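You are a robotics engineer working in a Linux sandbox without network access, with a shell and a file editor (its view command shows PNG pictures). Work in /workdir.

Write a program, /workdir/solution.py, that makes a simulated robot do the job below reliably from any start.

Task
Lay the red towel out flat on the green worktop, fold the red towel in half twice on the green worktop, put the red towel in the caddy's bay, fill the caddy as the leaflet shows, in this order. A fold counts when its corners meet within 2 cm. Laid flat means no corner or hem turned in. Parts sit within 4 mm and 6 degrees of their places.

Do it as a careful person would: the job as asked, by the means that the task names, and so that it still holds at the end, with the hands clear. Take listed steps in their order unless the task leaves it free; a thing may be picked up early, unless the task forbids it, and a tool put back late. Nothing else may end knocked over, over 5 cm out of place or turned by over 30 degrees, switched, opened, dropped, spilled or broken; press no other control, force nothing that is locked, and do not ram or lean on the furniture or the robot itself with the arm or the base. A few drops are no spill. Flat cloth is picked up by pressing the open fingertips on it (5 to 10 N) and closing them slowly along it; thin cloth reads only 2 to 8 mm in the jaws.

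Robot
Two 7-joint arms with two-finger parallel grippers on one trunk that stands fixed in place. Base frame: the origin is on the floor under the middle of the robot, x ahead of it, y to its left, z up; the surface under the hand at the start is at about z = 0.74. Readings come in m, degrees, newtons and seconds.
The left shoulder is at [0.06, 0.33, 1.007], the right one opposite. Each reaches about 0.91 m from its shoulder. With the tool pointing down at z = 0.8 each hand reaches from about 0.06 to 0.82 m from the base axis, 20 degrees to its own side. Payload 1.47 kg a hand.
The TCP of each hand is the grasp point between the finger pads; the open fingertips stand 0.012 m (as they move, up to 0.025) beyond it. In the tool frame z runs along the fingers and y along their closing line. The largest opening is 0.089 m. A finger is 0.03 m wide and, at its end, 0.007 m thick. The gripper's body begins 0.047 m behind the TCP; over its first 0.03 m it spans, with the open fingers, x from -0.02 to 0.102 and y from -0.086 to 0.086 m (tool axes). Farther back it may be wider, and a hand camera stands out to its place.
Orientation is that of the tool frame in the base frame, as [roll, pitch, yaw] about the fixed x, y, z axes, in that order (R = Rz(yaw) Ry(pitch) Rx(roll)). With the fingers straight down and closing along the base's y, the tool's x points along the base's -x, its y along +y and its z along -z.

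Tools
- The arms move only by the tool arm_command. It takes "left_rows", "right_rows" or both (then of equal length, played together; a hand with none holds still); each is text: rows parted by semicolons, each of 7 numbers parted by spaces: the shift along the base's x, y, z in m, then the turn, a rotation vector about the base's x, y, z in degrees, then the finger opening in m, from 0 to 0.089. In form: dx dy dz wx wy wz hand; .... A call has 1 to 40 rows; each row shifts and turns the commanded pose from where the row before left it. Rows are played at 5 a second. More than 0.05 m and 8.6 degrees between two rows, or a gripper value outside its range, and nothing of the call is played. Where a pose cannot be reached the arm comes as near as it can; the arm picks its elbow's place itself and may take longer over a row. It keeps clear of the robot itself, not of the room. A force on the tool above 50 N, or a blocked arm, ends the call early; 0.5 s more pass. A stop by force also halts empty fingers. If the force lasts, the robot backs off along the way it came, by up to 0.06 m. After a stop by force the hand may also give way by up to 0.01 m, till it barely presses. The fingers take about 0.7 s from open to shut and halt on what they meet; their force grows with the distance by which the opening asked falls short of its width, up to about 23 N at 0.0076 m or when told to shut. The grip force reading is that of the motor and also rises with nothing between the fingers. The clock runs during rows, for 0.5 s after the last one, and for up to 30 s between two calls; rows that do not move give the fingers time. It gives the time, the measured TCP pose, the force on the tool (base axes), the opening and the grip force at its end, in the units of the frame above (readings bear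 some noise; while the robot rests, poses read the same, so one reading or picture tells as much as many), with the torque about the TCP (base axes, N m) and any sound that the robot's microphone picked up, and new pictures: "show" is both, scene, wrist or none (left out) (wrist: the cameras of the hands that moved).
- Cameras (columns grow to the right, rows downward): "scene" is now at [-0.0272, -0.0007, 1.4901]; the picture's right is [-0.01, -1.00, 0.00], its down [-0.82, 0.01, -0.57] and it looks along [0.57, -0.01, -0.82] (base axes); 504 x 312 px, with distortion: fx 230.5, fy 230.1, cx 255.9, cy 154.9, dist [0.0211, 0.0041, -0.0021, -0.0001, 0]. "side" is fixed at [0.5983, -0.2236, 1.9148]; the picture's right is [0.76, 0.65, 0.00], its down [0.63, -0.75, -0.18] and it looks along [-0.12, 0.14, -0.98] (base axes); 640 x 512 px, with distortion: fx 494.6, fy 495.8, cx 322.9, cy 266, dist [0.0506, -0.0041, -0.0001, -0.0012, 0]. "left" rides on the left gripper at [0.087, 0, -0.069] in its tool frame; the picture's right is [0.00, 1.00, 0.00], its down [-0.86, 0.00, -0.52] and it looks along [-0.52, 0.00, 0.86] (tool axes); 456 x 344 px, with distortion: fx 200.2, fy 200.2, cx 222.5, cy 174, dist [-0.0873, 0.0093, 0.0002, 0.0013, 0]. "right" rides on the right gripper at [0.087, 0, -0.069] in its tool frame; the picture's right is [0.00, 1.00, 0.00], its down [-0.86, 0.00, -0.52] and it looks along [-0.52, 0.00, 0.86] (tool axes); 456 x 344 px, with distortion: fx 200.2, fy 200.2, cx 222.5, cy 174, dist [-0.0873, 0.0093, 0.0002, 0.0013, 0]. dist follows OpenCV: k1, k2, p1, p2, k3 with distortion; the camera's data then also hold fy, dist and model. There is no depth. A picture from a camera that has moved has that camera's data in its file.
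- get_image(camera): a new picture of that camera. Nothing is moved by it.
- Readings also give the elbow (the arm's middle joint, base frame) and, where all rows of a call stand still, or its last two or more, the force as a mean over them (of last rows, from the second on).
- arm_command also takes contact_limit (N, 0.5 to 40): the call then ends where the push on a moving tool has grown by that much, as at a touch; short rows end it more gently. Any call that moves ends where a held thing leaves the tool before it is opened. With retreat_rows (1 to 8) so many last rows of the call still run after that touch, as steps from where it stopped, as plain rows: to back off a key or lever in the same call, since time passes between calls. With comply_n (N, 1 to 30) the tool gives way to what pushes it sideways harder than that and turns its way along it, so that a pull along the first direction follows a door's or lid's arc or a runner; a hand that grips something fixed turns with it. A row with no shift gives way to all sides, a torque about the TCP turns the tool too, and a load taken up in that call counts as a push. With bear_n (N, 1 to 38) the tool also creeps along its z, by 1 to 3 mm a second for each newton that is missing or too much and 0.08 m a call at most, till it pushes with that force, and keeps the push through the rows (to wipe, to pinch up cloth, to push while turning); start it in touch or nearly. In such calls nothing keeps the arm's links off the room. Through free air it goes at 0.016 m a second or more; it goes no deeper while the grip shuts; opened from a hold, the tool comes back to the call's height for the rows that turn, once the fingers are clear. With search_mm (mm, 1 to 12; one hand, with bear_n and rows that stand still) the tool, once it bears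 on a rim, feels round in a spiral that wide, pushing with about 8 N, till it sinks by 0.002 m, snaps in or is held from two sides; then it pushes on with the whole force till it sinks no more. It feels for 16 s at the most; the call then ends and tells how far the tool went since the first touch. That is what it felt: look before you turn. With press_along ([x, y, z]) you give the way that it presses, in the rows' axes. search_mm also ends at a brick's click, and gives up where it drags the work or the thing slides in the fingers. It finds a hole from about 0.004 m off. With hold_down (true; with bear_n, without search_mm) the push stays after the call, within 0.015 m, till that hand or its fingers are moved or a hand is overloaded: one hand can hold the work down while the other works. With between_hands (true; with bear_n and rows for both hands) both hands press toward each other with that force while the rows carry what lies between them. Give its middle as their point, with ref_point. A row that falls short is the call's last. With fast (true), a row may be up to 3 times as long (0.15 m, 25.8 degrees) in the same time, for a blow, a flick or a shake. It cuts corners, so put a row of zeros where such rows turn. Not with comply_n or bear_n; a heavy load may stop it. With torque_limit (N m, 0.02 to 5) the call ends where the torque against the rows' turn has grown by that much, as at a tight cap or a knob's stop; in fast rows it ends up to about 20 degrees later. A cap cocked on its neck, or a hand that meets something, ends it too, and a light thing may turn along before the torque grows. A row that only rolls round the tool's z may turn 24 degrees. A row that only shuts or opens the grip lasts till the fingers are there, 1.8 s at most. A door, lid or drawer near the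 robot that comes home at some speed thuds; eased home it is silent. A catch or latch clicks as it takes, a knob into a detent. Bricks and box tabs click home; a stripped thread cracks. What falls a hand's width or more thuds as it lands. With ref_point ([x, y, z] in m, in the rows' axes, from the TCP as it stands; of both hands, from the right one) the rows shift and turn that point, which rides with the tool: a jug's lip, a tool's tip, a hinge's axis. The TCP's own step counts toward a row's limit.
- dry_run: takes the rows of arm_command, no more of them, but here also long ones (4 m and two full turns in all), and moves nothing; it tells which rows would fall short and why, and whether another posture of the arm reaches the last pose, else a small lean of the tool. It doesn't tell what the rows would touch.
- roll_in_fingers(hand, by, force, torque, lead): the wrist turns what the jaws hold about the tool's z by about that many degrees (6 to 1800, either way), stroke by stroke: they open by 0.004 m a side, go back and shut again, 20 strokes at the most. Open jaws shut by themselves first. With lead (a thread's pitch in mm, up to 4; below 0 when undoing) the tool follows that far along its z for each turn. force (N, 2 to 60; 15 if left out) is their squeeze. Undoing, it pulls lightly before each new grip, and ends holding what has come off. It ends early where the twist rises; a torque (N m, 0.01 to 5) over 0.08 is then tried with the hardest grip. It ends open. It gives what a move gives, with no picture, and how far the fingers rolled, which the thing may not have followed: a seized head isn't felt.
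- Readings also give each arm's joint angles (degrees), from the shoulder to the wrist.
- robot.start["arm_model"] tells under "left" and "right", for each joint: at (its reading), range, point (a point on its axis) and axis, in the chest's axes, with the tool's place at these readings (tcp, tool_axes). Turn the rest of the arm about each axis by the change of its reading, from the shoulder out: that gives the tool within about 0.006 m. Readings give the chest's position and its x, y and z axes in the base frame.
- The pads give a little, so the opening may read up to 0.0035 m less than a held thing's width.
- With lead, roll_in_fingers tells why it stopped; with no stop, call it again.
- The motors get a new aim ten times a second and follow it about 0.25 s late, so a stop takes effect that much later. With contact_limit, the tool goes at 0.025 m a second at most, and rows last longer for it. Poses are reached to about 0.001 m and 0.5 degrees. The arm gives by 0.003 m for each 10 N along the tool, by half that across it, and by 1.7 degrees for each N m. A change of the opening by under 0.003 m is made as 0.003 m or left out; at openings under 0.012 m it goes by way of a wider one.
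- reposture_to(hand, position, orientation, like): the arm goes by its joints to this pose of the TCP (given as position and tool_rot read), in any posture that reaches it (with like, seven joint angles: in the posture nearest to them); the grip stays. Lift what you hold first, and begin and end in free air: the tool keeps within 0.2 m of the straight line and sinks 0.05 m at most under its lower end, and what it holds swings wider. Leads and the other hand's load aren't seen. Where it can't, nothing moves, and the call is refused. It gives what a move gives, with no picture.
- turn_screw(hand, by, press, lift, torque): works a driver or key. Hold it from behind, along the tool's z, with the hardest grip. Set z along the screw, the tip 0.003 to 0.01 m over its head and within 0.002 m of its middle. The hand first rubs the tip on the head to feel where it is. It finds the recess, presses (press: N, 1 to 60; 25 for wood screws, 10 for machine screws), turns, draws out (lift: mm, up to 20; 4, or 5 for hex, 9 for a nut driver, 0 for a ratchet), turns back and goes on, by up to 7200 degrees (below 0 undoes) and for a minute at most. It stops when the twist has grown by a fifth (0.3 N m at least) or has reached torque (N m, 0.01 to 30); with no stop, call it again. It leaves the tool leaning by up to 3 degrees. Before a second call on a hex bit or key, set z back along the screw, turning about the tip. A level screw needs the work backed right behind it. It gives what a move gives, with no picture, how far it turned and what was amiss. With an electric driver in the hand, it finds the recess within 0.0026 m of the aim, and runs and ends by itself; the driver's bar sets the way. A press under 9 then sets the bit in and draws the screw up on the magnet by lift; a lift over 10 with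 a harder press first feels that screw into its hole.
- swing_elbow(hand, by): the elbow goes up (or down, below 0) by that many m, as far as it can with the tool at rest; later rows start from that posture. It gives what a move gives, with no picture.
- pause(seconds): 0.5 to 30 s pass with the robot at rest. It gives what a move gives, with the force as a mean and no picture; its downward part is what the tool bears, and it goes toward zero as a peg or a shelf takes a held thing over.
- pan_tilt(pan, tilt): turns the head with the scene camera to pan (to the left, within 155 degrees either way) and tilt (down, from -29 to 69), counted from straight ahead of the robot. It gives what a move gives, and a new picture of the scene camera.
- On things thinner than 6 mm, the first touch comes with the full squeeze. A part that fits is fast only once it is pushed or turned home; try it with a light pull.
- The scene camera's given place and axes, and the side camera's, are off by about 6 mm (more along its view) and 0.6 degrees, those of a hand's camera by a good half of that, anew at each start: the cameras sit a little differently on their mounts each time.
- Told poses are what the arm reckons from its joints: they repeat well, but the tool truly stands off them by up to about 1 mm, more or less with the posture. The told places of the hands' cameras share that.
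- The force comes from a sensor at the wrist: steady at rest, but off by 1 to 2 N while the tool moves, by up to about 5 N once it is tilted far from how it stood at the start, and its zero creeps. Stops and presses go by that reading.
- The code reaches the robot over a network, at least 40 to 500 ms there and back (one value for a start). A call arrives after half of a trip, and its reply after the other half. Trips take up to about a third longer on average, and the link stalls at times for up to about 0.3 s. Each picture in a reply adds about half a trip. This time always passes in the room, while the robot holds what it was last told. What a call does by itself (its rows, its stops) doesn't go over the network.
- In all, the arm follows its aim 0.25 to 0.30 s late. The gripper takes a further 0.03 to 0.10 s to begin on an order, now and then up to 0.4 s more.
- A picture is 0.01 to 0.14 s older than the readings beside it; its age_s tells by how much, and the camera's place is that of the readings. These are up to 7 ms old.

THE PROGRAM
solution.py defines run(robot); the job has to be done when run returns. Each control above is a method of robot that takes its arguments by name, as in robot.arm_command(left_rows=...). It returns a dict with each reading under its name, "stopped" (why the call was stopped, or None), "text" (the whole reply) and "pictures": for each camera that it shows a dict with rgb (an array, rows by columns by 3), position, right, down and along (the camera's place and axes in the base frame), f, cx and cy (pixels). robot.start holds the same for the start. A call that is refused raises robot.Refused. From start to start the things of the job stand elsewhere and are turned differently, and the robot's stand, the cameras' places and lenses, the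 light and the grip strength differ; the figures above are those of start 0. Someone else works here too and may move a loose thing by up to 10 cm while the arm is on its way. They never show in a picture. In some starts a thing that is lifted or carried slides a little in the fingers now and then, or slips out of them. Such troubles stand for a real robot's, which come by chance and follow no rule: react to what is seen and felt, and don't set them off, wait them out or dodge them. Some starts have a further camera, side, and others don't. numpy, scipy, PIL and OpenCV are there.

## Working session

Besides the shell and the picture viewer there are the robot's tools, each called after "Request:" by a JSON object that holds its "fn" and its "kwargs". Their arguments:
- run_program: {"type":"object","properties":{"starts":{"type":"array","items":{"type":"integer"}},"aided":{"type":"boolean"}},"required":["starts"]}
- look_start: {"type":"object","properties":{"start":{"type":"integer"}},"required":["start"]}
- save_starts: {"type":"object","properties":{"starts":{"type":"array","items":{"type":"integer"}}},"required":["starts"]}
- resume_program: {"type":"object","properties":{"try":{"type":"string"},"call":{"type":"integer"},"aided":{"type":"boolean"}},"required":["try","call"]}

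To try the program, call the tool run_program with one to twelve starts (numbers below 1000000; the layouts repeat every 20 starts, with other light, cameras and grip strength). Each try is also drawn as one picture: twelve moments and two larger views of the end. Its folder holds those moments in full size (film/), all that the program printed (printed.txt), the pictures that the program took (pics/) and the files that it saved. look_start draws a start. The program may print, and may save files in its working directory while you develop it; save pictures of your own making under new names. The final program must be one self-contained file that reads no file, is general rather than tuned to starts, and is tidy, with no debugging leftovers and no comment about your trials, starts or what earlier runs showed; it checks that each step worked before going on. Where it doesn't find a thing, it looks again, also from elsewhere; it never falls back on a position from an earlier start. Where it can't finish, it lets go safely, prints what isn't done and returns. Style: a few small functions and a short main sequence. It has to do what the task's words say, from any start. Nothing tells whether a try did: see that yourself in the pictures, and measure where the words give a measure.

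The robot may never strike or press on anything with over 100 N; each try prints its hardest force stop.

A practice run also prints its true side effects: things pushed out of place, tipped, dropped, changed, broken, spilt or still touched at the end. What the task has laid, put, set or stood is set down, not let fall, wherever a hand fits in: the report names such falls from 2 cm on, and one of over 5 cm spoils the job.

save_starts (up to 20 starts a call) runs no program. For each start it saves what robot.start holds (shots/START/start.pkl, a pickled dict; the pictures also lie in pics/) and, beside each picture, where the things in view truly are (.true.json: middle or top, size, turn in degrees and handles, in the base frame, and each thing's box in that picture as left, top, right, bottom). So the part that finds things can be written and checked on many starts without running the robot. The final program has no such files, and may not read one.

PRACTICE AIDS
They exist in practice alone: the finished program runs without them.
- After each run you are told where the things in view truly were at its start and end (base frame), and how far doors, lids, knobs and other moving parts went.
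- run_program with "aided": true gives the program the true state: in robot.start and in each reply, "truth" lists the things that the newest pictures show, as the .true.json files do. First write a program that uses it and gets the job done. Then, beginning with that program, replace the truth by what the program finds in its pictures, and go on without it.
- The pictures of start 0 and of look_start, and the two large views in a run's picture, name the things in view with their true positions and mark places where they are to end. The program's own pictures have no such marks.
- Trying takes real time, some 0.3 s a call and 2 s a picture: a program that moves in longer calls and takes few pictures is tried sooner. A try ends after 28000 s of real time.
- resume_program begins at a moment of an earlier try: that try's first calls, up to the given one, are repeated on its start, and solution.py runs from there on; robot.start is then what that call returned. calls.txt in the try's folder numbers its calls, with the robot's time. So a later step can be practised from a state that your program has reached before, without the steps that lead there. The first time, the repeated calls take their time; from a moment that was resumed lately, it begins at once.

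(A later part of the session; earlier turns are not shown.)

```bash
cd /workdir; cat src/g_towel.py
```

```text
# ---------------------------------------------------------------- pinching cloth

TOUCH = TABLE + 0.029
SIDE = {LEFT: 1, RIGHT: -1}
RIDGE = 0.052


def work_corner(scene):
    """The near right corner of the place where the towel is worked on."""
    return np.array([max(scene.room.front + 0.03, 0.27), free_from(scene) + 0.035])


def stand_aside(arms, scene):
    """Take the right hand, low down, out from under the left arm and out of its view."""
    travel(arms, RIGHT, pose((max(scene.room.front + 0.1, 0.35), free_from(scene) - 0.12), 0.87, 0, OPEN), 0.87)


def slide_fingers(arms, hands, openings, force, one_sided):
    """Go through openings with the fingertips pressed on the cloth; one-sided, the right finger stays where it is."""
    rows = {}
    for hand in hands:
        sway, drift = attitude(arms.at(hand)).apply([[0.0006, 0, 0], [0, -0.5 * one_sided, 0]])
        rows[hand] = [[*(drift * change + sway * (-1) ** n), 0, 0, 0, opening]
                      for n, (opening, change) in enumerate(zip(openings, np.diff([openings[0]] + openings)))]
    arms.play(rows, bear_n=force)


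def pinch(arms, grips, force=7, one_sided=False):
    """Set the open fingertips on the cloth and close them along it."""
    arms.move({hand: [changed(grip, (0, 0, 0.025)), grip] for hand, grip in grips.items()})
    wide = next(iter(grips.values()))[6]
    slide_fingers(arms, grips, [wide, *np.arange(wide, 0.0125, -0.007), 0, 0], force, one_sided)


def smooth_out(arms, hands, wide, force=3.5, one_sided=False):
    """Open the fingers on the cloth so that they wipe the pinched ridge flat, and lift them off."""
    slide_fingers(arms, hands, [0, 0, 0, 0.013, *np.linspace(0.02, wide, int(wide / 0.009) + 1)], force, one_sided)
    SNAP(arms, 'opened'); [arms.look(h) for h in hands]  #DEV
    arms.move({hand: [changed(arms.at(hand), (0, 0, 0.06))] for hand in hands}, step=0.03)


def stroke(arms, scene, points, headings):
    """The poses that take the left hand's shut fingertips through these points and turn them so, with the hand best placed."""
    def cost(poses):
        if not all(wrist_allows(LEFT, p) and reachable(LEFT, p) for p in poses):
            return np.inf
        tight = max(0.03 - min(clearance(scene, p) for p in poses), 0)
        return 50 * tight + abs(poses[0][3] - arms.at(LEFT)[3]) / 300 + max(abs(p[3] - azimuth(LEFT, p)) for p in poses) / 200

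    choices = [[over_tips(in_reach(LEFT, pose(xy, TOUCH + 0.005, heading + turn, 0))) for xy, heading in zip(points, headings)]
               for turn in range(-360, 361, 90)]
    return min(choices, key=cost)


def drag(arms, poses):
    """Press the left hand's fingertips on the cloth at the first pose and draw it along through the others."""
    travel(arms, LEFT, changed(poses[0], z=0.81), 0.85)
    arms.move({LEFT: poses[:1]}, 0.02)
    arms.move({LEFT: poses[:1] * 3 + poses}, 0.018, bear_n=5)
    arms.move({LEFT: [changed(arms.at(LEFT), (0, 0, 0.06))]}, 0.03)


def has_cloth(arms, hand):
    return arms.opening[hand] == 0 and arms.width(hand) > 0.0013


def over_tips(p):
    """The pose moved so that its shut fingertips come where its TCP was."""
    return changed(p, -0.02 * attitude(p).apply(UP)[:2])


def holding(hand, xy, z, heading, lean=0):
    """The pose whose shut fingertips are over this place, leant so far to the left of the heading."""
    return over_tips(in_reach(hand, pose(xy, z, heading, 0, lean * unit(heading + 90)), heading if z < TOUCH + 0.01 else None))


def carry(arms, paths, step=0.035, rest=0):
    if arms.move(paths, step, rest) or not all(has_cloth(arms, hand) for hand in paths):
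        raise Failed("the towel slipped")


def look_at_towel(arms, scene, hand, spot, height):
    """The towel's outline, from over this spot or else from higher up over the whole free worktop."""
    for xy, up in ((spot, height), (work_corner(scene) + [0.15, 0.25], 0.55), (work_corner(scene) + [0.15, -0.1], 0.55)):
        try:
            return Cloth(look_from(arms, hand, xy, up), scene)
        except Failed as failure:
            missing = failure
    raise missing


def survey_towel(arms, scene):
    """The towel's outline; if the first view cuts it off, from higher up and over that side."""
    spot = work_corner(scene) + [0.18, 0.27]
    cloth = look_at_towel(arms, scene, LEFT, spot, 0.5)
    if cloth.visible.all():
        return cloth
    return look_at_towel(arms, scene, LEFT, spot + 0.07 * unit(bearing(cloth.edge[~cloth.visible].mean(0) - spot)), 0.56)


def let_everything_go(arms, scene):
    """Lower whatever the hands still hold onto the free worktop, open them and take them away."""
    aloft = [hand for hand in SIDE if has_cloth(arms, hand) and arms.at(hand)[2] > TOUCH + 0.03]
    if aloft:
        middle = np.mean([arms.at(hand)[:2] for hand in aloft], axis=0)
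        corner = work_corner(scene)
        shift = np.array([corner[0] + 0.15, max(middle[1], corner[1] + 0.06)]) - middle
        over = {hand: changed(arms.at(hand), shift, z=max(arms.at(hand)[2], 0.95)) for hand in aloft}
        arms.move({hand: [changed(arms.at(hand), z=p[2]), holding(hand, p, p[2], p[3])] for hand, p in over.items()}, 0.03)
        arms.move({hand: [holding(hand, p, TOUCH + 0.005, p[3])] for hand, p in over.items()}, 0.02, contact_limit=4)
    arms.move({hand: [changed(arms.at(hand), opening=0.07)] for hand in SIDE}, rest=2)
    for hand in sorted(SIDE, key=lambda hand: -arms.at(hand)[2]):
        park(arms, hand)


# ---------------------------------------------------------------- laying the towel flat

def flaw(tip):
    """How unlike a flat corner of the towel a tip of the outline is."""
    return abs(tip.angle - 92) / 50 + 100 * tip.bent + 30 * tip.blunt + 2 * max(tip.askew - 0.38, 0)


def tug(arms, scene, cloth, goal, inward):
    """Draw the towel to a goal by the tip that points most that way; the worktop's friction rolls its folds out."""
    rim = [Tip(xy, bearing(cloth.middle - xy), 180, 0.02, 0.01, 1) for xy in cloth.edge[cloth.visible][::30]]
    for tip in sorted(cloth.tips() + rim, key=lambda tip: flaw(tip) + abs(wrap(bearing(cloth.middle - tip.xy) - inward)) / 30):
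        start = tip.xy + 0.03 * unit(tip.inward)
        turn = np.clip(wrap(inward + wrap(bearing(tip.xy - goal) - inward) / 3 - tip.inward), -80, 80)
        poses = stroke(arms, scene, [start, goal], [tip.inward, tip.inward + turn])
        if start[0] > scene.room.front + 0.015 and length(poses[0][4:6]) < 35 and clearance(scene, poses[0]) > 0.005:
            log('draw', round(flaw(tip), 2), tip)  #DEV
            return drag(arms, poses)
    raise Failed("the towel lies out of reach")


def pull_end(arms, scene, cloth, end, goal):
    """Draw the open towel to a goal by the middle of its right (0) or left (1) end; gives its new outline."""
    heading = cloth.lengthwise()
    start = cloth.sides(heading)[0][end].mean(0) + (0.03, -0.03)[end] * unit(heading)
    drag(arms, stroke(arms, scene, [start, goal], [heading, 90]))
    return survey_towel(arms, scene)


def bring_in(arms, scene, cloth):
    """Draw the open towel to where it lies along the worktop and both hands reach it; gives its new outline."""
    goal = work_corner(scene) + [TOWEL_WIDTH / 2 + 0.035, 0.03]
    for _ in range(3):
        if abs(cloth.lengthwise() - 90) > 25 or cloth.middle[1] < goal[1] + 0.25:
            cloth = pull_end(arms, scene, cloth, 1, np.array([goal[0], min(goal[1] + 0.54, scene.room.left - 0.1)]))
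        cloth = pull_end(arms, scene, cloth, 0, goal)
        if abs(cloth.lengthwise() - 90) < 8 and cloth.edge[:, 0].min() > scene.room.front + 0.012:
            break
    return cloth


def scrape(arms, scene, cloth, place):
    """Draw the towel round till a place on its hem hangs over the worktop's front edge, which opens it, and back."""
    radius, start = max(length(place - cloth.middle) - 0.11, 0.05), bearing(place - cloth.middle) % 360
    hub = np.array([scene.room.front + 0.025 + radius, free_from(scene) + 0.27])
    turns = np.linspace(start, 180, 6)
    points = [middle + radius * unit(turn) for middle, turn in zip(np.linspace(cloth.middle, hub, 6), turns)]
    log('scrape', place, start)  #DEV
    drag(arms, stroke(arms, scene, points + [points[-1] + [0.16, 0]], [*turns, 180]))


def square_up(arms, scene, cloth):
    """Pull a little at the flat towel's corners till it has just the slight skew that folding takes out; gives its new outline."""
    for end in (1, -1, 1, -1):
        skew = cloth.skew() - 0.004
        log('skew', round(skew * 1000 + 4, 1))  #DEV
        if abs(skew) < 0.0045:
            break
        outward = end * turned([TOWEL_LENGTH, np.copysign(TOWEL_WIDTH, skew)], cloth.lengthwise())
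        start = cloth.middle + 0.43 * outward
        drag(arms, stroke(arms, scene, [start, start + (abs(skew) + 0.005) * outward / length(outward)], [bearing(outward)] * 2))
        cloth = survey_towel(arms, scene)
    return cloth


def lay_flat(arms, scene):
    """Tug the towel toward each corner of the free worktop in turn, and open its hems, till it lies flat; gives its outline."""
    room = scene.room
    near, far = max(room.front + 0.07, 0.27), min(room.front + 0.4, 0.71)
    right = free_from(scene) + 0.04
    left = min(room.left - 0.1, right + 0.62)
    goals = [((near, right), 55), ((far, left), -125), ((far, right + 0.02), 125), ((near, left), -55)]
    stand_aside(arms, scene)
    cloth, allowed = survey_towel(arms, scene), 0.0075
    for goal, inward in goals * 4:
        if cloth.is_open():
            cloth = bring_in(arms, scene, cloth)
            log('laid')  #DEV
        if not cloth.is_open():
            tug(arms, scene, cloth, np.array(goal), inward)
        elif (place := cloth.turned_in(allowed)) is None:
            return square_up(arms, scene, cloth)
        else:
            scrape(arms, scene, cloth, place)
            allowed = min(allowed + 0.0015, 0.0105)
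        cloth = survey_towel(arms, scene)
    raise Failed("the towel did not come to lie flat")


# ---------------------------------------------------------------- folding

def fingertips(p):
    return p[:3] + 0.025 * attitude(p).apply(UP)


def tipped(point, heading, opening=0, lean=(0, 0)):
    """The pose whose fingertips are at this point."""
    p = pose(point, point[2], heading, opening, lean)
    return changed(p, p[:3] - fingertips(p))


def backed(p, by):
    return changed(p, -by * attitude(p).apply(UP))


def on_line(middle, z, heading, span):
    """The poses of both hands on the ends of a line, cameras facing apart."""
    ends = {hand: middle + side * unit(heading) * span / 2 for hand, side in SIDE.items()}
    return {hand: holding(hand, end, z, turnable(hand, end, heading + 90 - SIDE[hand] * 90)) for hand, end in ends.items()}


def pinch_ridge(arms, cloth, grips):
    """Pinch the cloth with both hands at these poses, set right by a close look."""
    for hand, z in ((LEFT, 0.92), (RIGHT, 0.83)):
        travel(arms, hand, changed(grips[hand], z=z), 0.86)
    arms.move({hand: [changed(grip, z=0.83)] for hand, grip in grips.items()})
    grips = {hand: changed(grip, cloth.drift(arms.look(hand), grip[:2]), opening=RIDGE) for hand, grip in grips.items()}
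    if np.isnan(list(grips.values())).any():
        raise Failed("the towel has been moved")
    log('aim', [np.round(g[:2]*1000,1).tolist() for g in grips.values()])  #DEV
    for aside, thickest in ((0, 0.0042), (0.003, 0.0042), (-0.003, 0.009)):
        pinch(arms, {hand: changed(grip, aside * unit(grip[3] + 90)) for hand, grip in grips.items()})
        log('pinched', [arms.width(h) for h in grips]); [arms.look(h) for h in grips]  #DEV
        grips = {hand: grip for hand, grip in grips.items() if not 0.0013 < arms.width(hand) < thickest}
        if not grips:
            return
        smooth_out(arms, grips, RIDGE)
    raise Failed("the fold line could not be pinched")


def fold_lengthwise(arms, scene, flat):
    """Lift the towel by its long middle line, so that the halves hang together, and draw them out as a strip."""
    ends = flat.halving_line(90, 0.016)
    span, heading = length(ends[1] - ends[0]), bearing(ends[1] - ends[0])
    pinch_ridge(arms, flat, on_line(ends.mean(0), TOUCH + 0.002, heading, span))
    hang_at, half = work_corner(scene) + [0.235, TOWEL_LENGTH / 2], TOWEL_WIDTH / 2
    path = (0, half + 0.006), (0.005, half - 0.023), (0.1, half - 0.055), (half + 0.045, 0.021), (half + 0.08, 0.003)
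    legs = [on_line(ends.mean(0), 0.83, heading, span)] + [on_line(hang_at - [back, 0], TOUCH + up, 90, span) for back, up in path]
    carry(arms, {hand: [leg[hand] for leg in legs[:2]] for hand in SIDE}, 0.03, 3)
    carry(arms, {hand: [leg[hand] for leg in legs[2:]] for hand in SIDE}, 0.025)
    arms.move({LEFT: [changed(legs[-1][LEFT], (-0.3 * RIDGE, 0), opening=0.6 * RIDGE)]}, 0.006, 1)
    arms.move({LEFT: [changed(arms.at(LEFT), (-0.01, 0), z=0.92)]}, 0.025)
    SNAP(arms, 'doubled')  #DEV


def hand_over(arms):
    """Let the left hand take the fold beside the right one and raise the strip's end; gives the point that the right one held."""
    corner = np.append(fingertips(arms.at(RIGHT))[:2] + [0.04, 0], TABLE + 0.075)
    carry(arms, {RIGHT: [tipped(corner, -90)]}, 0.02)
    astride = tipped(corner + [0, 0.036, -0.035], 90, 0.07, (0, -45))
    travel(arms, LEFT, backed(astride, 0.09), 0.9)
    arms.move({LEFT: [astride]}, 0.02)
    carry(arms, {LEFT: [changed(astride, opening=0.03), changed(astride, opening=0)]}, rest=2)
    arms.move({RIGHT: [tipped(corner, -90, 0.025)]}, rest=1)
    arms.move({RIGHT: [tipped(corner + [0, -0.05, 0.03], -90, 0.025)]}, 0.025)
    rise = np.array([0.03, 0, 0.137])
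    carry(arms, {LEFT: [changed(astride, rise, opening=0)]}, 0.025)
    return corner + rise


def take_end(arms, corner):
    """Gather both layers of the hanging end in the right hand, stroke them toward their corners and take them over."""
    def jaws(lower, deeper, aside, opening):
        level = tipped(corner + [-aside, 0.012, -0.057], -90, opening, (0, 70))
        return changed(level, attitude(level).apply([lower, 0, deeper]))

    arms.move({RIGHT: [jaws(0.008, -0.09, 0.016, OPEN)]}, rest=2)
    arms.move({RIGHT: [jaws(0.008, 0.022, 0.016, OPEN)]}, 0.02)
    arms.move({RIGHT: [jaws(0.008, 0.022, 0.008, 0.055), jaws(0.008, 0.022, 0, 0.03), jaws(0.008, 0.022, 0, 0.013)]}, rest=2)
    arms.move({RIGHT: [jaws(0.025, 0.003, 0, 0.013), jaws(0.025, 0.003, 0, 0)]}, 0.012, 2)
    log('pinched', [arms.width(h) for h in SIDE])  #DEV
    if not 0.0013 < arms.width(RIGHT) < 0.006:
        raise Failed("the strip's end was not caught")
    loose = changed(arms.at(LEFT), opening=0.03)
    arms.move({LEFT: [loose]}, rest=1)
    arms.move({LEFT: [backed(loose, 0.09)]}, 0.025)
    arms.look(RIGHT)  #DEV


def draw_strip(arms, scene):
    """Draw the strip straight, up to the caddy; gives the far corner of its free end and its bearing."""
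    park(arms, LEFT)
    x, y, _ = fingertips(arms.at(RIGHT))
    goal = on_caddy(scene.caddy, box(*CADDY_HALF))[:, 1].max() - 0.03
    carry(arms, {RIGHT: [tipped((x, y - 0.03, TABLE + 0.19), -90), tipped((x + 0.025, goal, TABLE + 0.17), 0)]}, 0.025)
    strip = look_at_towel(arms, scene, LEFT, (x + 0.02, goal + 0.29), 0.3)
    park(arms, LEFT)
    return strip.far_left()


def fold_over(arms, corner, heading, margins):
    """Turn the held end over onto the free one, again till the stripes show that they meet, and let go."""
    def at(across, along, z):
        return tipped(np.append(corner + turned([across, along], heading + 90), TABLE + z), heading - 90)

    hold, half = np.array([0.051, 0.058]), TOWEL_LENGTH / 2 - 0.005
    for attempt in range(3):
        across, reach = hold[0], half - hold[1]
        back = [at(across, half - 0.75 * reach, 0.55 * reach), at(across, half - 0.2 * reach, 0.95 * reach), at(across, half + 0.04, 0.9 * reach)]
        arc = [at(across, half - ahead * reach, up * reach) for ahead, up in ((0, 1.1), (0.63, 0.8), (0.88, 0.45), (0.95, 0.2))]
        carry(arms, {RIGHT: (back if attempt else []) + arc + [at(*hold, 0.016)]}, 0.02, 1)
        beyond = overhang(arms.look(RIGHT), corner, heading + 90, margins)
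        log('landing', hold * 1000, beyond * 1000)  #DEV
        if (abs(beyond + [0.006, 0.004]) < [0.014, 0.017]).all():
            break
        hold += (beyond + [0.006, 0.004]) * [1, 0.6]
    here, way = arms.at(RIGHT), unit(heading)
    arms.move({RIGHT: [changed(here, 0.008 * way, opening=0.02)]}, rest=2)
    arms.move({RIGHT: [changed(here, 0.045 * way, z=here[2] + up, opening=0.02) for up in (0, 0.03)]}, 0.012)
    SNAP(arms, 'released')  #DEV
    arms.move({RIGHT: [at(0.018, 0.05, 0.045), at(0.018, 0.05, 0.015), at(0.012, 0.012, 0.012)]}, 0.015)
    arms.play({RIGHT: [[0] * 7] * 4}, bear_n=3)
    arms.move({RIGHT: [at(0.012, 0.012, 0.08)]}, 0.025)


def fold_twice(arms, scene, flat):
    """Fold the flat towel along its length and then across it; gives the place of the stack."""
    fold_lengthwise(arms, scene, flat)
    take_end(arms, hand_over(arms))
    corner, heading = draw_strip(arms, scene)
    log('corner', corner * 1000, heading, flat.margins() * 1000)  #DEV
    fold_over(arms, corner, heading, flat.margins())
    return corner + turned([0.075, 0.1], heading + 90)


# ---------------------------------------------------------------- stowing

def look_at_stack(arms, scene, spot):
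    """The outline of the twice folded towel, which is only this small if its layers cover each other."""
    stack = look_at_towel(arms, scene, RIGHT, spot, 0.27)
    size = np.ptp(stack.frame(0)[1], axis=0)
    log('stack', size * 1000)  #DEV
    if (abs(size - [TOWEL_WIDTH / 2, TOWEL_LENGTH / 2]) > [0.018, 0.012]).any():
        raise Failed("the towel's corners do not meet")
    return stack


def raise_end(arms, corner, heading):
    """Raise the pinched end of the stack; if a layer stays behind, lower it again. Tells whether it is up."""
    low = arms.at(RIGHT)
    arms.move({RIGHT: [changed(low, (0, 0, 0.03))]}, 0.015)
    carry(arms, {RIGHT: [in_reach(RIGHT, changed(low, (0, 0, 0.1)), heading)]}, 0.02, 2)
    plan = Plan(arms.look(RIGHT), corner - 0.2, corner + 0.2, step=0.002)
    under = (abs(turned(plan.xy - corner, -heading - 90) - [0.055, 0.0]) < [0.045, 0.02]).all(-1)
    log('left behind', np.mean(plan.red[under] > 0.45).round(2))  #DEV
    SNAP(arms, 'raised')  #DEV
    if np.mean(plan.red[under] > 0.45) < 0.3:
        return True
    arms.move({RIGHT: [changed(low, (*0.04 * unit(heading), 0.003))]}, 0.015)
    return False


def take_stack(arms, scene, spot):
    """Pinch all four layers at the end with the corners, whose finger stays where it is, and raise that end."""
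    for inset in (0.018, 0.011, 0.022, 0.015):
        stack = look_at_stack(arms, scene, spot)
        spot, (corner, heading) = stack.middle, stack.far_left()
        grip = pose(corner + turned([inset + WIDE / 2, 0.024], heading + 90), TOUCH + 0.005, heading, WIDE)
        travel(arms, RIGHT, changed(grip, z=0.83), 0.86)
        if not length(stack.drift(arms.look(RIGHT), grip[:2])) < 0.008:
            continue
        pinch(arms, {RIGHT: grip}, 18, one_sided=True)
        log('pinched', [arms.width(RIGHT)])  #DEV
        if 0.0065 < arms.width(RIGHT) < 0.018 and raise_end(arms, corner, heading):
            return
        smooth_out(arms, [RIGHT], 0.088, 5, one_sided=True)
    raise Failed("the folded towel could not be picked up")


def lay_in_bay(arms, scene):
    """Draw the held stack in over the caddy's rim, set its end down with the corners spread outward and wipe it flat."""
    def over_bay(ahead, aside, up, lean, roll=0):
        tips = np.append(on_caddy(scene.caddy, BAY) + turned([ahead, -aside], way), HOLE_FLOOR + up)
        return in_reach(RIGHT, tipped(tips, way, 0, turned([lean, -roll], way)), way)

    way, here = -45 + wrap(scene.caddy[2] + 135, 180), arms.at(RIGHT)
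    carry(arms, {RIGHT: [in_reach(RIGHT, changed(here, z=1.0, lean=20 * unit(here[3])), here[3]), over_bay(-0.09, 0.012, 0.26, 30)]}, 0.03, 2)
    SNAP(arms, 'hanging')  #DEV
    path = (-0.09, 0.012, 0.18, 30), (0, 0.02, 0.09, 25, 10), (0.06, 0.06, 0.045, 20, 25), (0.085, 0.042, 0.014, LEAN, 25), (0.085, 0.04, 0.013, LEAN)
    carry(arms, {RIGHT: [over_bay(*leg) for leg in path]}, 0.015)
    SNAP(arms, 'in bay')  #DEV
    arms.look(RIGHT)  #DEV
    smooth_out(arms, [RIGHT], 0.088, WIPE, one_sided=True)


def towel_in_bay(arms, scene):
    """The points of the red patch that lies most in the bay, if there is one, and which of them are in the bay."""
    middle = on_caddy(scene.caddy, BAY)
    plan = Plan(look_from(arms, RIGHT, middle + [0.02, 0], 0.34), middle - 0.25, middle + 0.25, RIM - 0.015, 0.002)
    in_bay = (abs(turned(plan.xy - middle, -scene.caddy[2])) < BAY_HALF + 0.006).all(-1)
    patches = blobs(ndimage.binary_closing(ndimage.binary_opening(plan.red > 0.7), iterations=4), 500)
    patch = max((p for p in patches if (p & in_bay).sum() > 300), key=lambda p: (p & in_bay).sum(), default=in_bay & False)
    log('bay', patch.sum(), (patch & ~in_bay).sum())  #DEV
    return plan.xy[patch], in_bay[patch]


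def stow(arms, scene, spot):
    """Put the folded towel that lies round a spot in the caddy's bay."""
    scene = scene._replace(caddy=locate_caddy(arms, scene.room))
    take_stack(arms, scene, spot)
    lay_in_bay(arms, scene)
    _, inside = towel_in_bay(arms, scene)
    log('stowed')  #DEV
    if inside.sum() < 3000 or (~inside).sum() > 100:
        raise Failed("the towel did not come to lie in the bay")


# ---------------------------------------------------------------- starting over

def pinch_top_layer(arms, grips):
    """Raise a ridge and shut the fingers ever higher up on it, till only its outer layer is between them."""
    pinch(arms, grips, 5)
    for _ in range(8):
        log('pinched', [arms.width(h) for h in grips])  #DEV
        thick = {hand: changed(arms.at(hand), opening=0.018) for hand in grips if arms.width(hand) > 0.0033}
        if not thick:
            return
        arms.move({hand: [p, p, changed(p, (0, 0, 0.005)), changed(p, (0, 0, 0.005), opening=0)] for hand, p in thick.items()}, rest=2)


def turn_over(arms, spots, heading, way, radius):
    """Pinch the top layer at these spots and turn it over, like a page, toward a bearing."""
    grips = {hand: changed(holding(hand, xy, TOUCH + 0.004, turnable(hand, xy, heading)), opening=0.066) for hand, xy in spots.items()}
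    for hand, grip in grips.items():
        travel(arms, hand, changed(grip, z=0.84), 0.88)
    pinch_top_layer(arms, grips)
    arc = [(radius * (1 - np.cos(angle)) * unit(way), TOUCH + 0.02 + 0.85 * radius * np.sin(angle)) for angle in np.radians([30, 60, 90, 120, 150, 180])]
    arms.move({hand: [holding(hand, spots[hand] + shift, z, grip[3]) for shift, z in arc] for hand, grip in grips.items()}, 0.025)
    arms.move({hand: [changed(arms.at(hand), opening=0.06)] for hand in grips}, rest=2)
    arms.move({hand: [changed(arms.at(hand), (0, 0, 0.07))] for hand in grips}, 0.03)
    SNAP(arms, 'turned')  #DEV


def take_from_bay(arms, scene, spot):
    """Lift the towel out of the bay by a spot and lay it on the free worktop."""
    grip = in_reach(RIGHT, pose(spot, TOUCH + 0.02, 0, 0.07), 0)
    travel(arms, RIGHT, changed(grip, (0, 0, 0.05)), 0.95)
    pinch(arms, {RIGHT: grip})
    way = ((0.15, 0.1), 1.1), ((0.15, 0.12), 0.95), ((0.15, 0.25), TOUCH + 0.02)
    arms.move({RIGHT: [holding(RIGHT, spot, 1.1, 0)] + [holding(RIGHT, work_corner(scene) + xy, z, 0) for xy, z in way]}, 0.03)
    arms.move({RIGHT: [changed(arms.at(RIGHT), opening=0.07)]}, rest=2)


def unfold(arms, scene):
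    """Take the towel out of the bay, and turn its folds open one by one."""
    points, inside = towel_in_bay(arms, scene)
    if inside.any():
        take_from_bay(arms, scene, points[inside][length(points[inside] - points[inside].mean(0)).argmin()])
    for _ in range(4):
        stand_aside(arms, scene)
        cloth = survey_towel(arms, scene)
        size = np.ptp(cloth.frame(cloth.lengthwise())[1], axis=0)
        log('unfold', round(cloth.area / TOWEL_LENGTH / TOWEL_WIDTH, 2), size)  #DEV
        if cloth.area > 0.7 * TOWEL_LENGTH * TOWEL_WIDTH:
            return
        if size[0] < 0.8 * TOWEL_LENGTH:
            cloth = pull_end(arms, scene, cloth, 1, work_corner(scene) + [0.17, 0.45])
            turn_over(arms, {LEFT: cloth.sides(90)[0][1].mean(0) - [0.02, 0.03]}, -90, -90, 0.2)
        else:
            cloth = bring_in(arms, scene, cloth)
            hem = cloth.sides(0)[0][1]
            spots = {hand: hem[abs(hem[:, 1] - cloth.middle[1] - 0.15 * side).argmin()] - [0.04, 0] for hand, side in SIDE.items()}
            turn_over(arms, spots, 0, 180, min(0.125, (spots[LEFT][0] - work_corner(scene)[0] + 0.01) / 2))


def put_towel_away(arms, scene):
    """Lay the towel flat, fold it twice and stow it, from the beginning again if a step does not work out."""
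    for attempt in range(4):
        try:
            if attempt:
                scene = scene._replace(caddy=locate_caddy(arms, scene.room))
                unfold(arms, scene)
            flat = lay_flat(arms, scene)
            return stow(arms, scene, fold_twice(arms, scene, flat))
        except Failed as failure:
            print(f"Attempt {attempt + 1} with the towel ended: {failure}.")
            log('FAILED', failure); SNAP(arms, 'failed')  #DEV
            let_everything_go(arms, scene)
    raise Failed("the towel did not work out")
```

```bash
cd /workdir; cat src/a_base.py src/b_view.py src/c_room.py
```

```text
"""Lay a towel flat, fold it twice, stow it in the caddy's bay and fill the caddy's holes.

A hand's pose is the array [x, y, z, heading, lean x, lean y, opening]: the heading is the
bearing from the TCP to the hand's camera, the lean is how far the fingers point off the vertical.
"""
import os, pickle, time  #DEV
from collections import namedtuple
from contextlib import suppress
from itertools import chain

import cv2
import numpy as np
from scipy import ndimage, optimize
from scipy.spatial.transform import Rotation

LEFT, RIGHT = "left", "right"
SHOULDER = {LEFT: np.array([0.06, 0.33, 1.007]), RIGHT: np.array([0.06, -0.33, 1.007])}
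OPEN = 0.089
TABLE = 0.74
UP = np.array([0.0, 0.0, 1.0])
np.set_printoptions(precision=3, suppress=True, linewidth=200)  #DEV
def log(*a):  #DEV
    with open('log.txt', 'a') as f: print(*a, file=f)  #DEV


class Failed(Exception):
    """A step did not work out."""


# ---------------------------------------------------------------- geometry

def unit(degrees):
    return np.array([np.cos(np.radians(degrees)), np.sin(np.radians(degrees))])


def bearing(vector):
    return np.degrees(np.arctan2(vector[1], vector[0]))


def wrap(degrees, period=360.0):
    return (degrees + period / 2) % period - period / 2


def length(vector):
    return np.linalg.norm(vector, axis=-1)


def turned(points, degrees):
    return np.asarray(points) @ np.array([unit(degrees), unit(degrees + 90)])


def pose(xy, z, heading, opening, lean=(0, 0)):
    return np.array([xy[0], xy[1], z, heading, lean[0], lean[1], opening], float)


def changed(old, shift=(0, 0, 0), z=None, heading=None, lean=None, opening=None):
    new = old.copy()
    new[:len(shift)] += shift
    for index, value in ((2, z), (3, heading), (slice(4, 6), lean), (6, opening)):
        if value is not None:
            new[index] = value
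    return new


def attitude(p):
    return Rotation.from_rotvec([p[5], -p[4], 0], degrees=True) * Rotation.from_euler("xz", [180, p[3]], degrees=True)


def azimuth(hand, xy):
    return bearing(np.asarray(xy)[:2] - SHOULDER[hand][:2])


def wrist(hand, p):
    """Where a pose puts the wrist, counted from the shoulder."""
    outward = np.append(unit(azimuth(hand, p)), 0)
    along = attitude(p).apply(UP)
    across = outward - along * (outward @ along)
    return p[:3] - 0.247 * along - 0.076 * across / length(across) - SHOULDER[hand]


def wrist_out(hand, p):
    return wrist(hand, p)[:2] @ unit(azimuth(hand, p))


def reachable(hand, p):
    """Whether the wrist is within reach and off the shoulder's vertical."""
    return wrist_out(hand, p) > 0.12 and 0.16 < length(wrist(hand, p)) < 0.635


def in_reach(hand, p, toward=None):
    """The pose, leant as little as makes it reachable: along a bearing, or else to or from the shoulder."""
    way = unit(azimuth(hand, p) if toward is None else toward)
    leant = (changed(p, lean=p[4:6] + extra * way) for extra in sorted(range(-60, 61), key=abs))
    return next((q for q in leant if reachable(hand, q)), p)


def turnable(hand, xy, heading):
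    """The heading nearest to the wanted one that the wrist's last joint allows at this place."""
    return azimuth(hand, xy) + np.clip(wrap(heading - azimuth(hand, xy)), -165, 165)


# ---------------------------------------------------------------- arms

class Arms:
    """Moves the hands through poses and takes their pictures."""

    def __init__(self, robot):
        self.robot = robot
        self.state = robot.start
        self.opening = {LEFT: OPEN, RIGHT: OPEN}
        self.camera_shift = {LEFT: np.zeros(3), RIGHT: np.zeros(3)}
        self.n = 0; self.things = {}  #DEV
        for h in self.opening:  #DEV
            self.opening[h] = 0.0 if self.state[h + '_finger_force'] > 8 or self.state[h + '_grip_width'] < 0.009 else min(OPEN, self.state[h + '_grip_width'])  #DEV

    def at(self, hand):
        turn = Rotation.from_euler("xyz", self.state[hand + "_tool_rot"], degrees=True)
        along = turn.apply([0, 0, 1])
        lean = unit(bearing(along)) * np.degrees(np.arccos(np.clip(-along[2], -1, 1)))
        heading = bearing((Rotation.from_rotvec([-lean[1], lean[0], 0], degrees=True) * turn).apply([1, 0, 0]))
        place = self.state[hand + "_position"]
        wound = azimuth(hand, place) + self.state[hand + "_joint angles"][6] * (1 if hand == LEFT else -1)
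        return pose(place, place[2], wound + wrap(heading - wound), self.opening[hand], lean)

    def width(self, hand):
        return self.state[hand + "_grip_width"]

    def twisted(self, hand):
        """Whether the upper arm has rolled so far that the shoulder will soon be at its end."""
        return abs(self.state[hand + "_joint angles"][2]) > 75

    def call(self, control, **arguments):
        try:
            self.state = control(**arguments)
        except self.robot.Refused as refusal:
            raise Failed(f"the robot refused a move ({refusal})")

    def move(self, paths, step=0.045, rest=0, **options):
        """Go through each hand's list of poses, leg by leg together; tells whether the hands fell short."""
        paths = {hand: np.vstack([self.at(hand), path]) for hand, path in paths.items()}
        rows = {hand: [] for hand in paths}
        for leg in range(len(next(iter(paths.values()))) - 1):
            spans = [path[leg + 1] - path[leg] for path in paths.values()]
            count = max(max(length(s[:3]) / step, (abs(s[3]) + length(s[4:6])) / 8, 1) for s in spans)
            for hand, path in paths.items():
                poses = np.linspace(path[leg], path[leg + 1], int(np.ceil(count)) + 1)
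                rows[hand] += [[*(b[:3] - a[:3]), *(attitude(b) * attitude(a).inv()).as_rotvec(degrees=True), b[6]]
                               for a, b in zip(poses, poses[1:])]
        self.play({hand: r + [[0] * 6 + r[-1][6:]] * rest for hand, r in rows.items()}, **options)
        return bool(self.state["stopped"]) or any(length(self.at(hand)[:3] - path[-1, :3]) > 0.012 for hand, path in paths.items())

    def play(self, rows, **options):
        """Play rows in calls that each turn the hands by a limited angle, since the elbows swing along."""
        rows = {hand: np.array(r, float) for hand, r in rows.items()}
        while len(next(iter(rows.values()))):
            count = min(40, *(np.sum(np.cumsum(abs(r[:, 5])) < 95) for r in rows.values()))
            for hand in rows:
                self.mind_elbow(hand)
            texts = {hand + "_rows": ";".join(" ".join(f"{v:.5f}" for v in row) for row in r[:count]) for hand, r in rows.items()}
            t0 = self.state['time_s']  #DEV
            self.call(self.robot.arm_command, **texts, **options)
            self.opening.update({hand: r[:count][-1, 6] for hand, r in rows.items()})
            self.n += 1; s = self.state  #DEV
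            short = [l[:130] for l in s['text'].split('\n') if 'out of reach' in l or 'sound' in l or 'clear of' in l or 'first touch' in l]  #DEV
            log(f"#{self.n} t={s['time_s']:.1f} ({s['time_s']-t0:.1f})", *[f"{h[0].upper()} {self.at(h)[:3]} {self.at(h)[3:6].round().astype(int)} F{s[h+'_force']} w{s[h+'_grip_width']} j{np.round(s[h+'_joint angles']).astype(int)}" for h in rows], (s['stopped'] or '')[:110], *short)  #DEV
            for t in s.get('truth') or []:  #DEV
                if t['name'] == 'red towel' and getattr(self, 'trace', 0): log('   T', np.round(np.array(t['own_corners']) * 1000).astype(int).tolist())  #DEV
            if self.state["stopped"]:
                return
            rows = {hand: r[count:] for hand, r in rows.items()}

    def mind_elbow(self, hand):
        """Raise an elbow that has swung aside, where it might meet a wall."""
        reach = wrist(hand, self.at(hand))
        elbow = self.state[hand + "_elbow"] - SHOULDER[hand]
        aside = elbow[:2] @ unit(bearing(reach) + 90)
        if abs(aside) > 0.02 + 0.35 * length(np.cross(elbow, reach)) / length(reach):
            self.call(self.robot.swing_elbow, hand=hand, by=0.3)
            self.n += 1; log(f"#{self.n} t={self.state['time_s']:.1f} swing", hand, elbow, self.state[hand + '_elbow'] - SHOULDER[hand], self.state['stopped'])  #DEV

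    def unwind(self, hand, p):
        """Go by the joints to a pose, with the elbow up and the wrist in the middle of its range."""
        swing = azimuth(hand, p) * (-1 if hand == LEFT else 1)
        self.call(self.robot.reposture_to, hand=hand, position=list(p[:3]), like=[swing, -30, 0, 135, 0, 60, swing],
                  orientation=list(attitude(p).as_euler("xyz", degrees=True)))
        self.n += 1; log(f"#{self.n} t={self.state['time_s']:.1f} reposture", hand, self.state[hand + '_joint angles'], self.state['stopped'])  #DEV

    def look(self, hand):
        reply = self.robot.get_image(camera=hand)
        self.n += 1; self.things.update({t['name']: t for t in reply.get('truth') or []})  #DEV
        pickle.dump({'pic': reply['pictures'][hand], 'truth': dict(self.things), 'at': self.at(hand), 'hand': hand, 'shift': self.camera_shift[hand], 'width': self.width(hand)}, open(f'p{self.n:03d}.pkl', 'wb'))  #DEV
        t = self.things.get('red towel'); log(f'#{self.n} look', hand, *([np.round(np.array(t['own_corners']) * 1000).astype(int).tolist(), t['lies_open']] if t else []))  #DEV
        return View(reply["pictures"][hand], self.camera_shift[hand], self.width(hand))


# ---------------------------------------------------------------- pictures

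MOUNT = np.array([0.0868, 0.0, -0.07])
CAMERA_AXES = np.array([[0, 1, 0], [-0.856, 0, -0.517], [-0.517, 0, 0.856]])


class View:
    """A hand camera's picture, with colours told against the worktop's green."""

    def __init__(self, picture, shift, opening):
        self.picture = picture
        self.tool_axes = CAMERA_AXES.T @ np.array([picture["right"], picture["down"], picture["along"]])
        self.eye = picture["position"] + shift @ self.tool_axes
        rgb = cv2.GaussianBlur(picture["rgb"].astype(np.float32), (0, 0), 0.7) + 3
        tones = np.log(np.dstack([rgb[..., 0] / rgb[..., 1], rgb[..., 2] / rgb[..., 1], rgb.mean(-1)]))
        green = (abs(tones[..., 0] + tones[..., 1] + 0.38) < 0.13) & (abs(tones[..., 1] + 0.26) < 0.18) & (tones[..., 2] > 3.5)
        worktop = np.median(tones[green], axis=0) if green.sum() > 500 else np.array([-0.1, -0.26, 4.8], np.float32)
        self.tones = tones - worktop
        self.clear = np.ones(green.shape, np.uint8)
        self.clear[199:] = 0
        if opening > 0.085:
            self.clear[:300, 165:280] = 1
        elif opening < 0.01:
            self.clear[:286, :145] = self.clear[:286, 300:] = self.clear[:260, :180] = self.clear[:260, 265:] = 1

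    def pixels(self, points):
        p = self.picture
        rays = np.asarray(points, float) - self.eye
        depth = np.maximum(rays @ p["along"], 1e-6)
        x, y = rays @ p["right"] / depth, rays @ p["down"] / depth
        k1, k2, p1, p2, k3 = p["dist"]
        r2 = np.minimum(x * x + y * y, 4)
        radial = 1 + r2 * (k1 + r2 * (k2 + r2 * k3))
        columns = p["f"] * (x * radial + 2 * p1 * x * y + p2 * (r2 + 2 * x * x)) + p["cx"]
        rows = p["fy"] * (y * radial + p1 * (r2 + 2 * y * y) + 2 * p2 * x * y) + p["cy"]
        return np.array([rows, columns])



class Plan:
    """A view redrawn as a map of a level plane; what the camera does not see is NaN."""

    def __init__(self, view, low, high, z=TABLE, step=0.001):
        self.low, self.z, self.step, self.eye = np.array(low), z, step, view.eye
        self.xy = grid(low, high, step)
        rows, columns = view.pixels(np.dstack([self.xy, np.full(self.xy.shape[:2], z)])).astype(np.float32)
        tones = cv2.remap(view.tones, columns, rows, cv2.INTER_LINEAR)
        self.seen = cv2.remap(view.clear, columns, rows, cv2.INTER_NEAREST) > 0
        tones[~self.seen] = np.nan
        self.red, self.blue, self.light = np.moveaxis(tones, -1, 0)

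    def cells(self, xy):
        return (np.asarray(xy) - self.low) / self.step

    def sample(self, layer, xy):
        return ndimage.map_coordinates(layer, np.moveaxis(self.cells(xy), -1, 0), order=1, cval=np.nan, output=float)

    def shadow(self, points):
        """Where points in space are seen on the plane."""
        return self.eye[:2] + (points[:, :2] - self.eye[:2]) * (self.eye[2] - self.z) / (self.eye[2] - points[:, 2:])


def grid(low, high, step):
    return np.stack(np.meshgrid(np.arange(low[0], high[0], step), np.arange(low[1], high[1], step), indexing="ij"), -1)


def circle(radius, count=24):
    return radius * unit(np.linspace(0, 360, count, endpoint=False)).T


def box(half_x, half_y):
    return np.array([[1, 1], [-1, 1], [-1, -1], [1, -1], [1, 1]]) * [half_x, half_y]


def ramp(values, zero, one):
    return np.clip((values - zero) / (one - zero), 0, 1)


def blobs(mask, least):
    """The connected parts of a mask that have at least so many cells, the largest first."""
    labels, _ = ndimage.label(mask)
    sizes = np.bincount(labels.ravel())[1:]
    return [labels == index + 1 for index in np.argsort(-sizes) if sizes[index] >= least]


def outline(corners, count):
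    return np.concatenate([np.linspace(a, b, count + 2)[1:-1] for a, b in zip(corners, corners[1:])])


def climb(score, start, steps):
    """The parameters near the start that give the highest score."""
    simplex = np.vstack([np.zeros(len(start)), np.eye(len(start))])
    found = optimize.minimize(lambda v: -score(start + v * steps), simplex[0], method="Nelder-Mead",
                              options={"initial_simplex": simplex, "xatol": 0.02, "fatol": 1e-3})
    return start + found.x * steps


def finger_edges(opening, margin):
    """Points round the silhouette of both open fingertips, in the tool frame."""
    front, back, tip = 0.016 + margin, 0.0132 + margin, 0.0097 + margin
    inner, outer = opening / 2 - margin, opening / 2 + 0.0075 + margin
    edge = outline(np.array([[front, outer, -0.004], [front, outer, tip], [front, inner, tip],
                             [-back, inner, tip], [-back, inner, -0.008]]), 8)
    return np.vstack([edge, edge * [1, -1, 1]])


def camera_shift(view, opening):
    """How far the camera sits from its told place, from where it sees the fingertips, and how clearly it does."""
    def contrast(shift, margin):
        inside, outside = (view.pixels(view.eye + (finger_edges(opening, m) - MOUNT - shift) @ view.tool_axes)
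                           for m in (-margin, margin))
        return np.mean(ndimage.map_coordinates(shade, outside, order=1) - ndimage.map_coordinates(shade, inside, order=1))

    shade = np.exp(view.tones[..., 2])
    shift = np.zeros(3)
    for margin in (0.005, 0.002, 0.0007):
        shift = climb(lambda s: contrast(s, margin), shift, margin)
    return shift, contrast(shift, 0.002)


# ---------------------------------------------------------------- worktop and caddy

Room = namedtuple("Room", "front right left leaflet_foot leaflet_left")
RIM, HOLE_FLOOR = TABLE + 0.034, TABLE + 0.006
CADDY_HALF = np.array([0.137, 0.142])
RACK_EDGE = 0.062
BAY, BAY_HALF = np.array([-0.034, 0.0]), np.array([0.096, 0.135])
HOLES = np.array([[0.0992, 0.1037], [0.0992, 0.0327], [0.0992, -0.0374], [0.0992, -0.1037]])
HOLE_RADII = (0.0242, 0.0242, 0.0195, 0.0195)


def find_room(views):
    """The worktop's front and ends and the leaflet's foot, from the green in views of both halves."""
    plans = [Plan(view, (0.1, -0.95), (1.0, 0.95), step=0.004) for view in views]
    green = np.any([ndimage.gaussian_filter(np.nan_to_num(abs(p.red) + abs(p.blue), nan=1), 1) < 0.14 for p in plans], axis=0)
    green = np.any(blobs(ndimage.binary_opening(green, iterations=2), 400) or [green], axis=0)
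    x, y = plans[0].xy[:, 0, 0], plans[0].xy[0, :, 1]
    across = green.sum(0) > 25
    if across.sum() < 150:
        raise Failed("the worktop was not found")
    right, left = y[across][[0, -1]]
    front, backs = np.percentile(x[green.argmax(0)][across], 10), x[-1 - green[::-1].argmax(0)]
    before_leaflet = across & (abs(y - right - 0.38) < 0.19) & (abs(backs - front - 0.35) < 0.06)
    if not before_leaflet.any():
        raise Failed("the leaflet was not found")
    foot = np.percentile(backs[before_leaflet], 75)
    beside_leaflet = green[abs(x - foot - 0.04) < 0.012].any(0) & (y > right + 0.35)
    return Room(front, right, left, foot, y[beside_leaflet.argmax()])


def on_caddy(caddy, points):
    """Base-frame places of points given in the frame of the caddy, which is [x, y, yaw]."""
    return caddy[:2] + turned(points, caddy[2])


def caddy_template(yaw, step):
    """Weights that are positive on the caddy's rack and rim, negative in its holes and round it."""
    cells = turned(grid((-0.22, -0.22), (0.22 + step / 2,) * 2, step), -yaw)
    outside = (abs(cells) - CADDY_HALF).max(-1)
    holes = np.any([length(cells - hole) < radius for hole, radius in zip(HOLES, HOLE_RADII)], axis=0)
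    wood = (outside < 0) & ((outside > -0.007) | (cells[..., 0] > RACK_EDGE))
    weights = np.where(holes, -2.0, wood * 1.0) - 0.7 * ((outside > 0.003) & (outside < 0.02))
    return np.float32(weights / weights.clip(0).sum())


def step_up(plan, layer, low, high, usual):
    """How much a layer rises from some points to others; one strong rise counts as 1."""
    return np.nansum(np.tanh((plan.sample(layer, high) - plan.sample(layer, low)) / usual))


def hole_contrast(plan, xy, index, margin):
    return step_up(plan, plan.light, xy + circle(HOLE_RADII[index] - margin), xy + circle(HOLE_RADII[index] + margin), 0.6)


def caddy_contrast(plan, caddy, margin, empty):
    """How well the caddy's outer edge and its empty holes lie on edges in the plan."""
    outside, inside = (on_caddy(caddy, outline(box(*CADDY_HALF + m), 16)) for m in (margin, -margin))
    holes = on_caddy(caddy, HOLES)
    return 0.5 * step_up(plan, plan.red, outside, inside, 0.3) + sum(hole_contrast(plan, holes[i], i, margin) for i in empty)


def find_caddy(view, room, empty=range(4)):
    """The caddy's place, or None."""
    coarse = Plan(view, (room.front - 0.15, room.right), (room.front + 0.5, room.right + 1.0), RIM, 0.004)
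    wood = (abs(coarse.red - 0.39) < 0.14) & (abs(coarse.blue + 0.12) < 0.15) & (coarse.light > -0.5)
    wood = np.float32(wood & (coarse.xy[..., 0] > room.front - 0.03))
    matches = np.array([cv2.matchTemplate(wood, caddy_template(yaw, 0.004), cv2.TM_CCORR) for yaw in range(0, 360, 4)])
    turn, *cell = np.unravel_index(matches.argmax(), matches.shape)
    log('caddy match', matches.max())  #DEV
    if matches.max() < 0.3:
        return None
    caddy = np.array([*(coarse.low + 0.22 + np.array(cell) * 0.004), 4.0 * turn])
    fine = Plan(view, caddy[:2] - 0.22, caddy[:2] + 0.22, RIM)
    for margin in (0.004, 0.0015):
        caddy = climb(lambda c: caddy_contrast(fine, c, margin, empty), caddy, np.array([1, 1, 300]) * margin)
    return caddy
```

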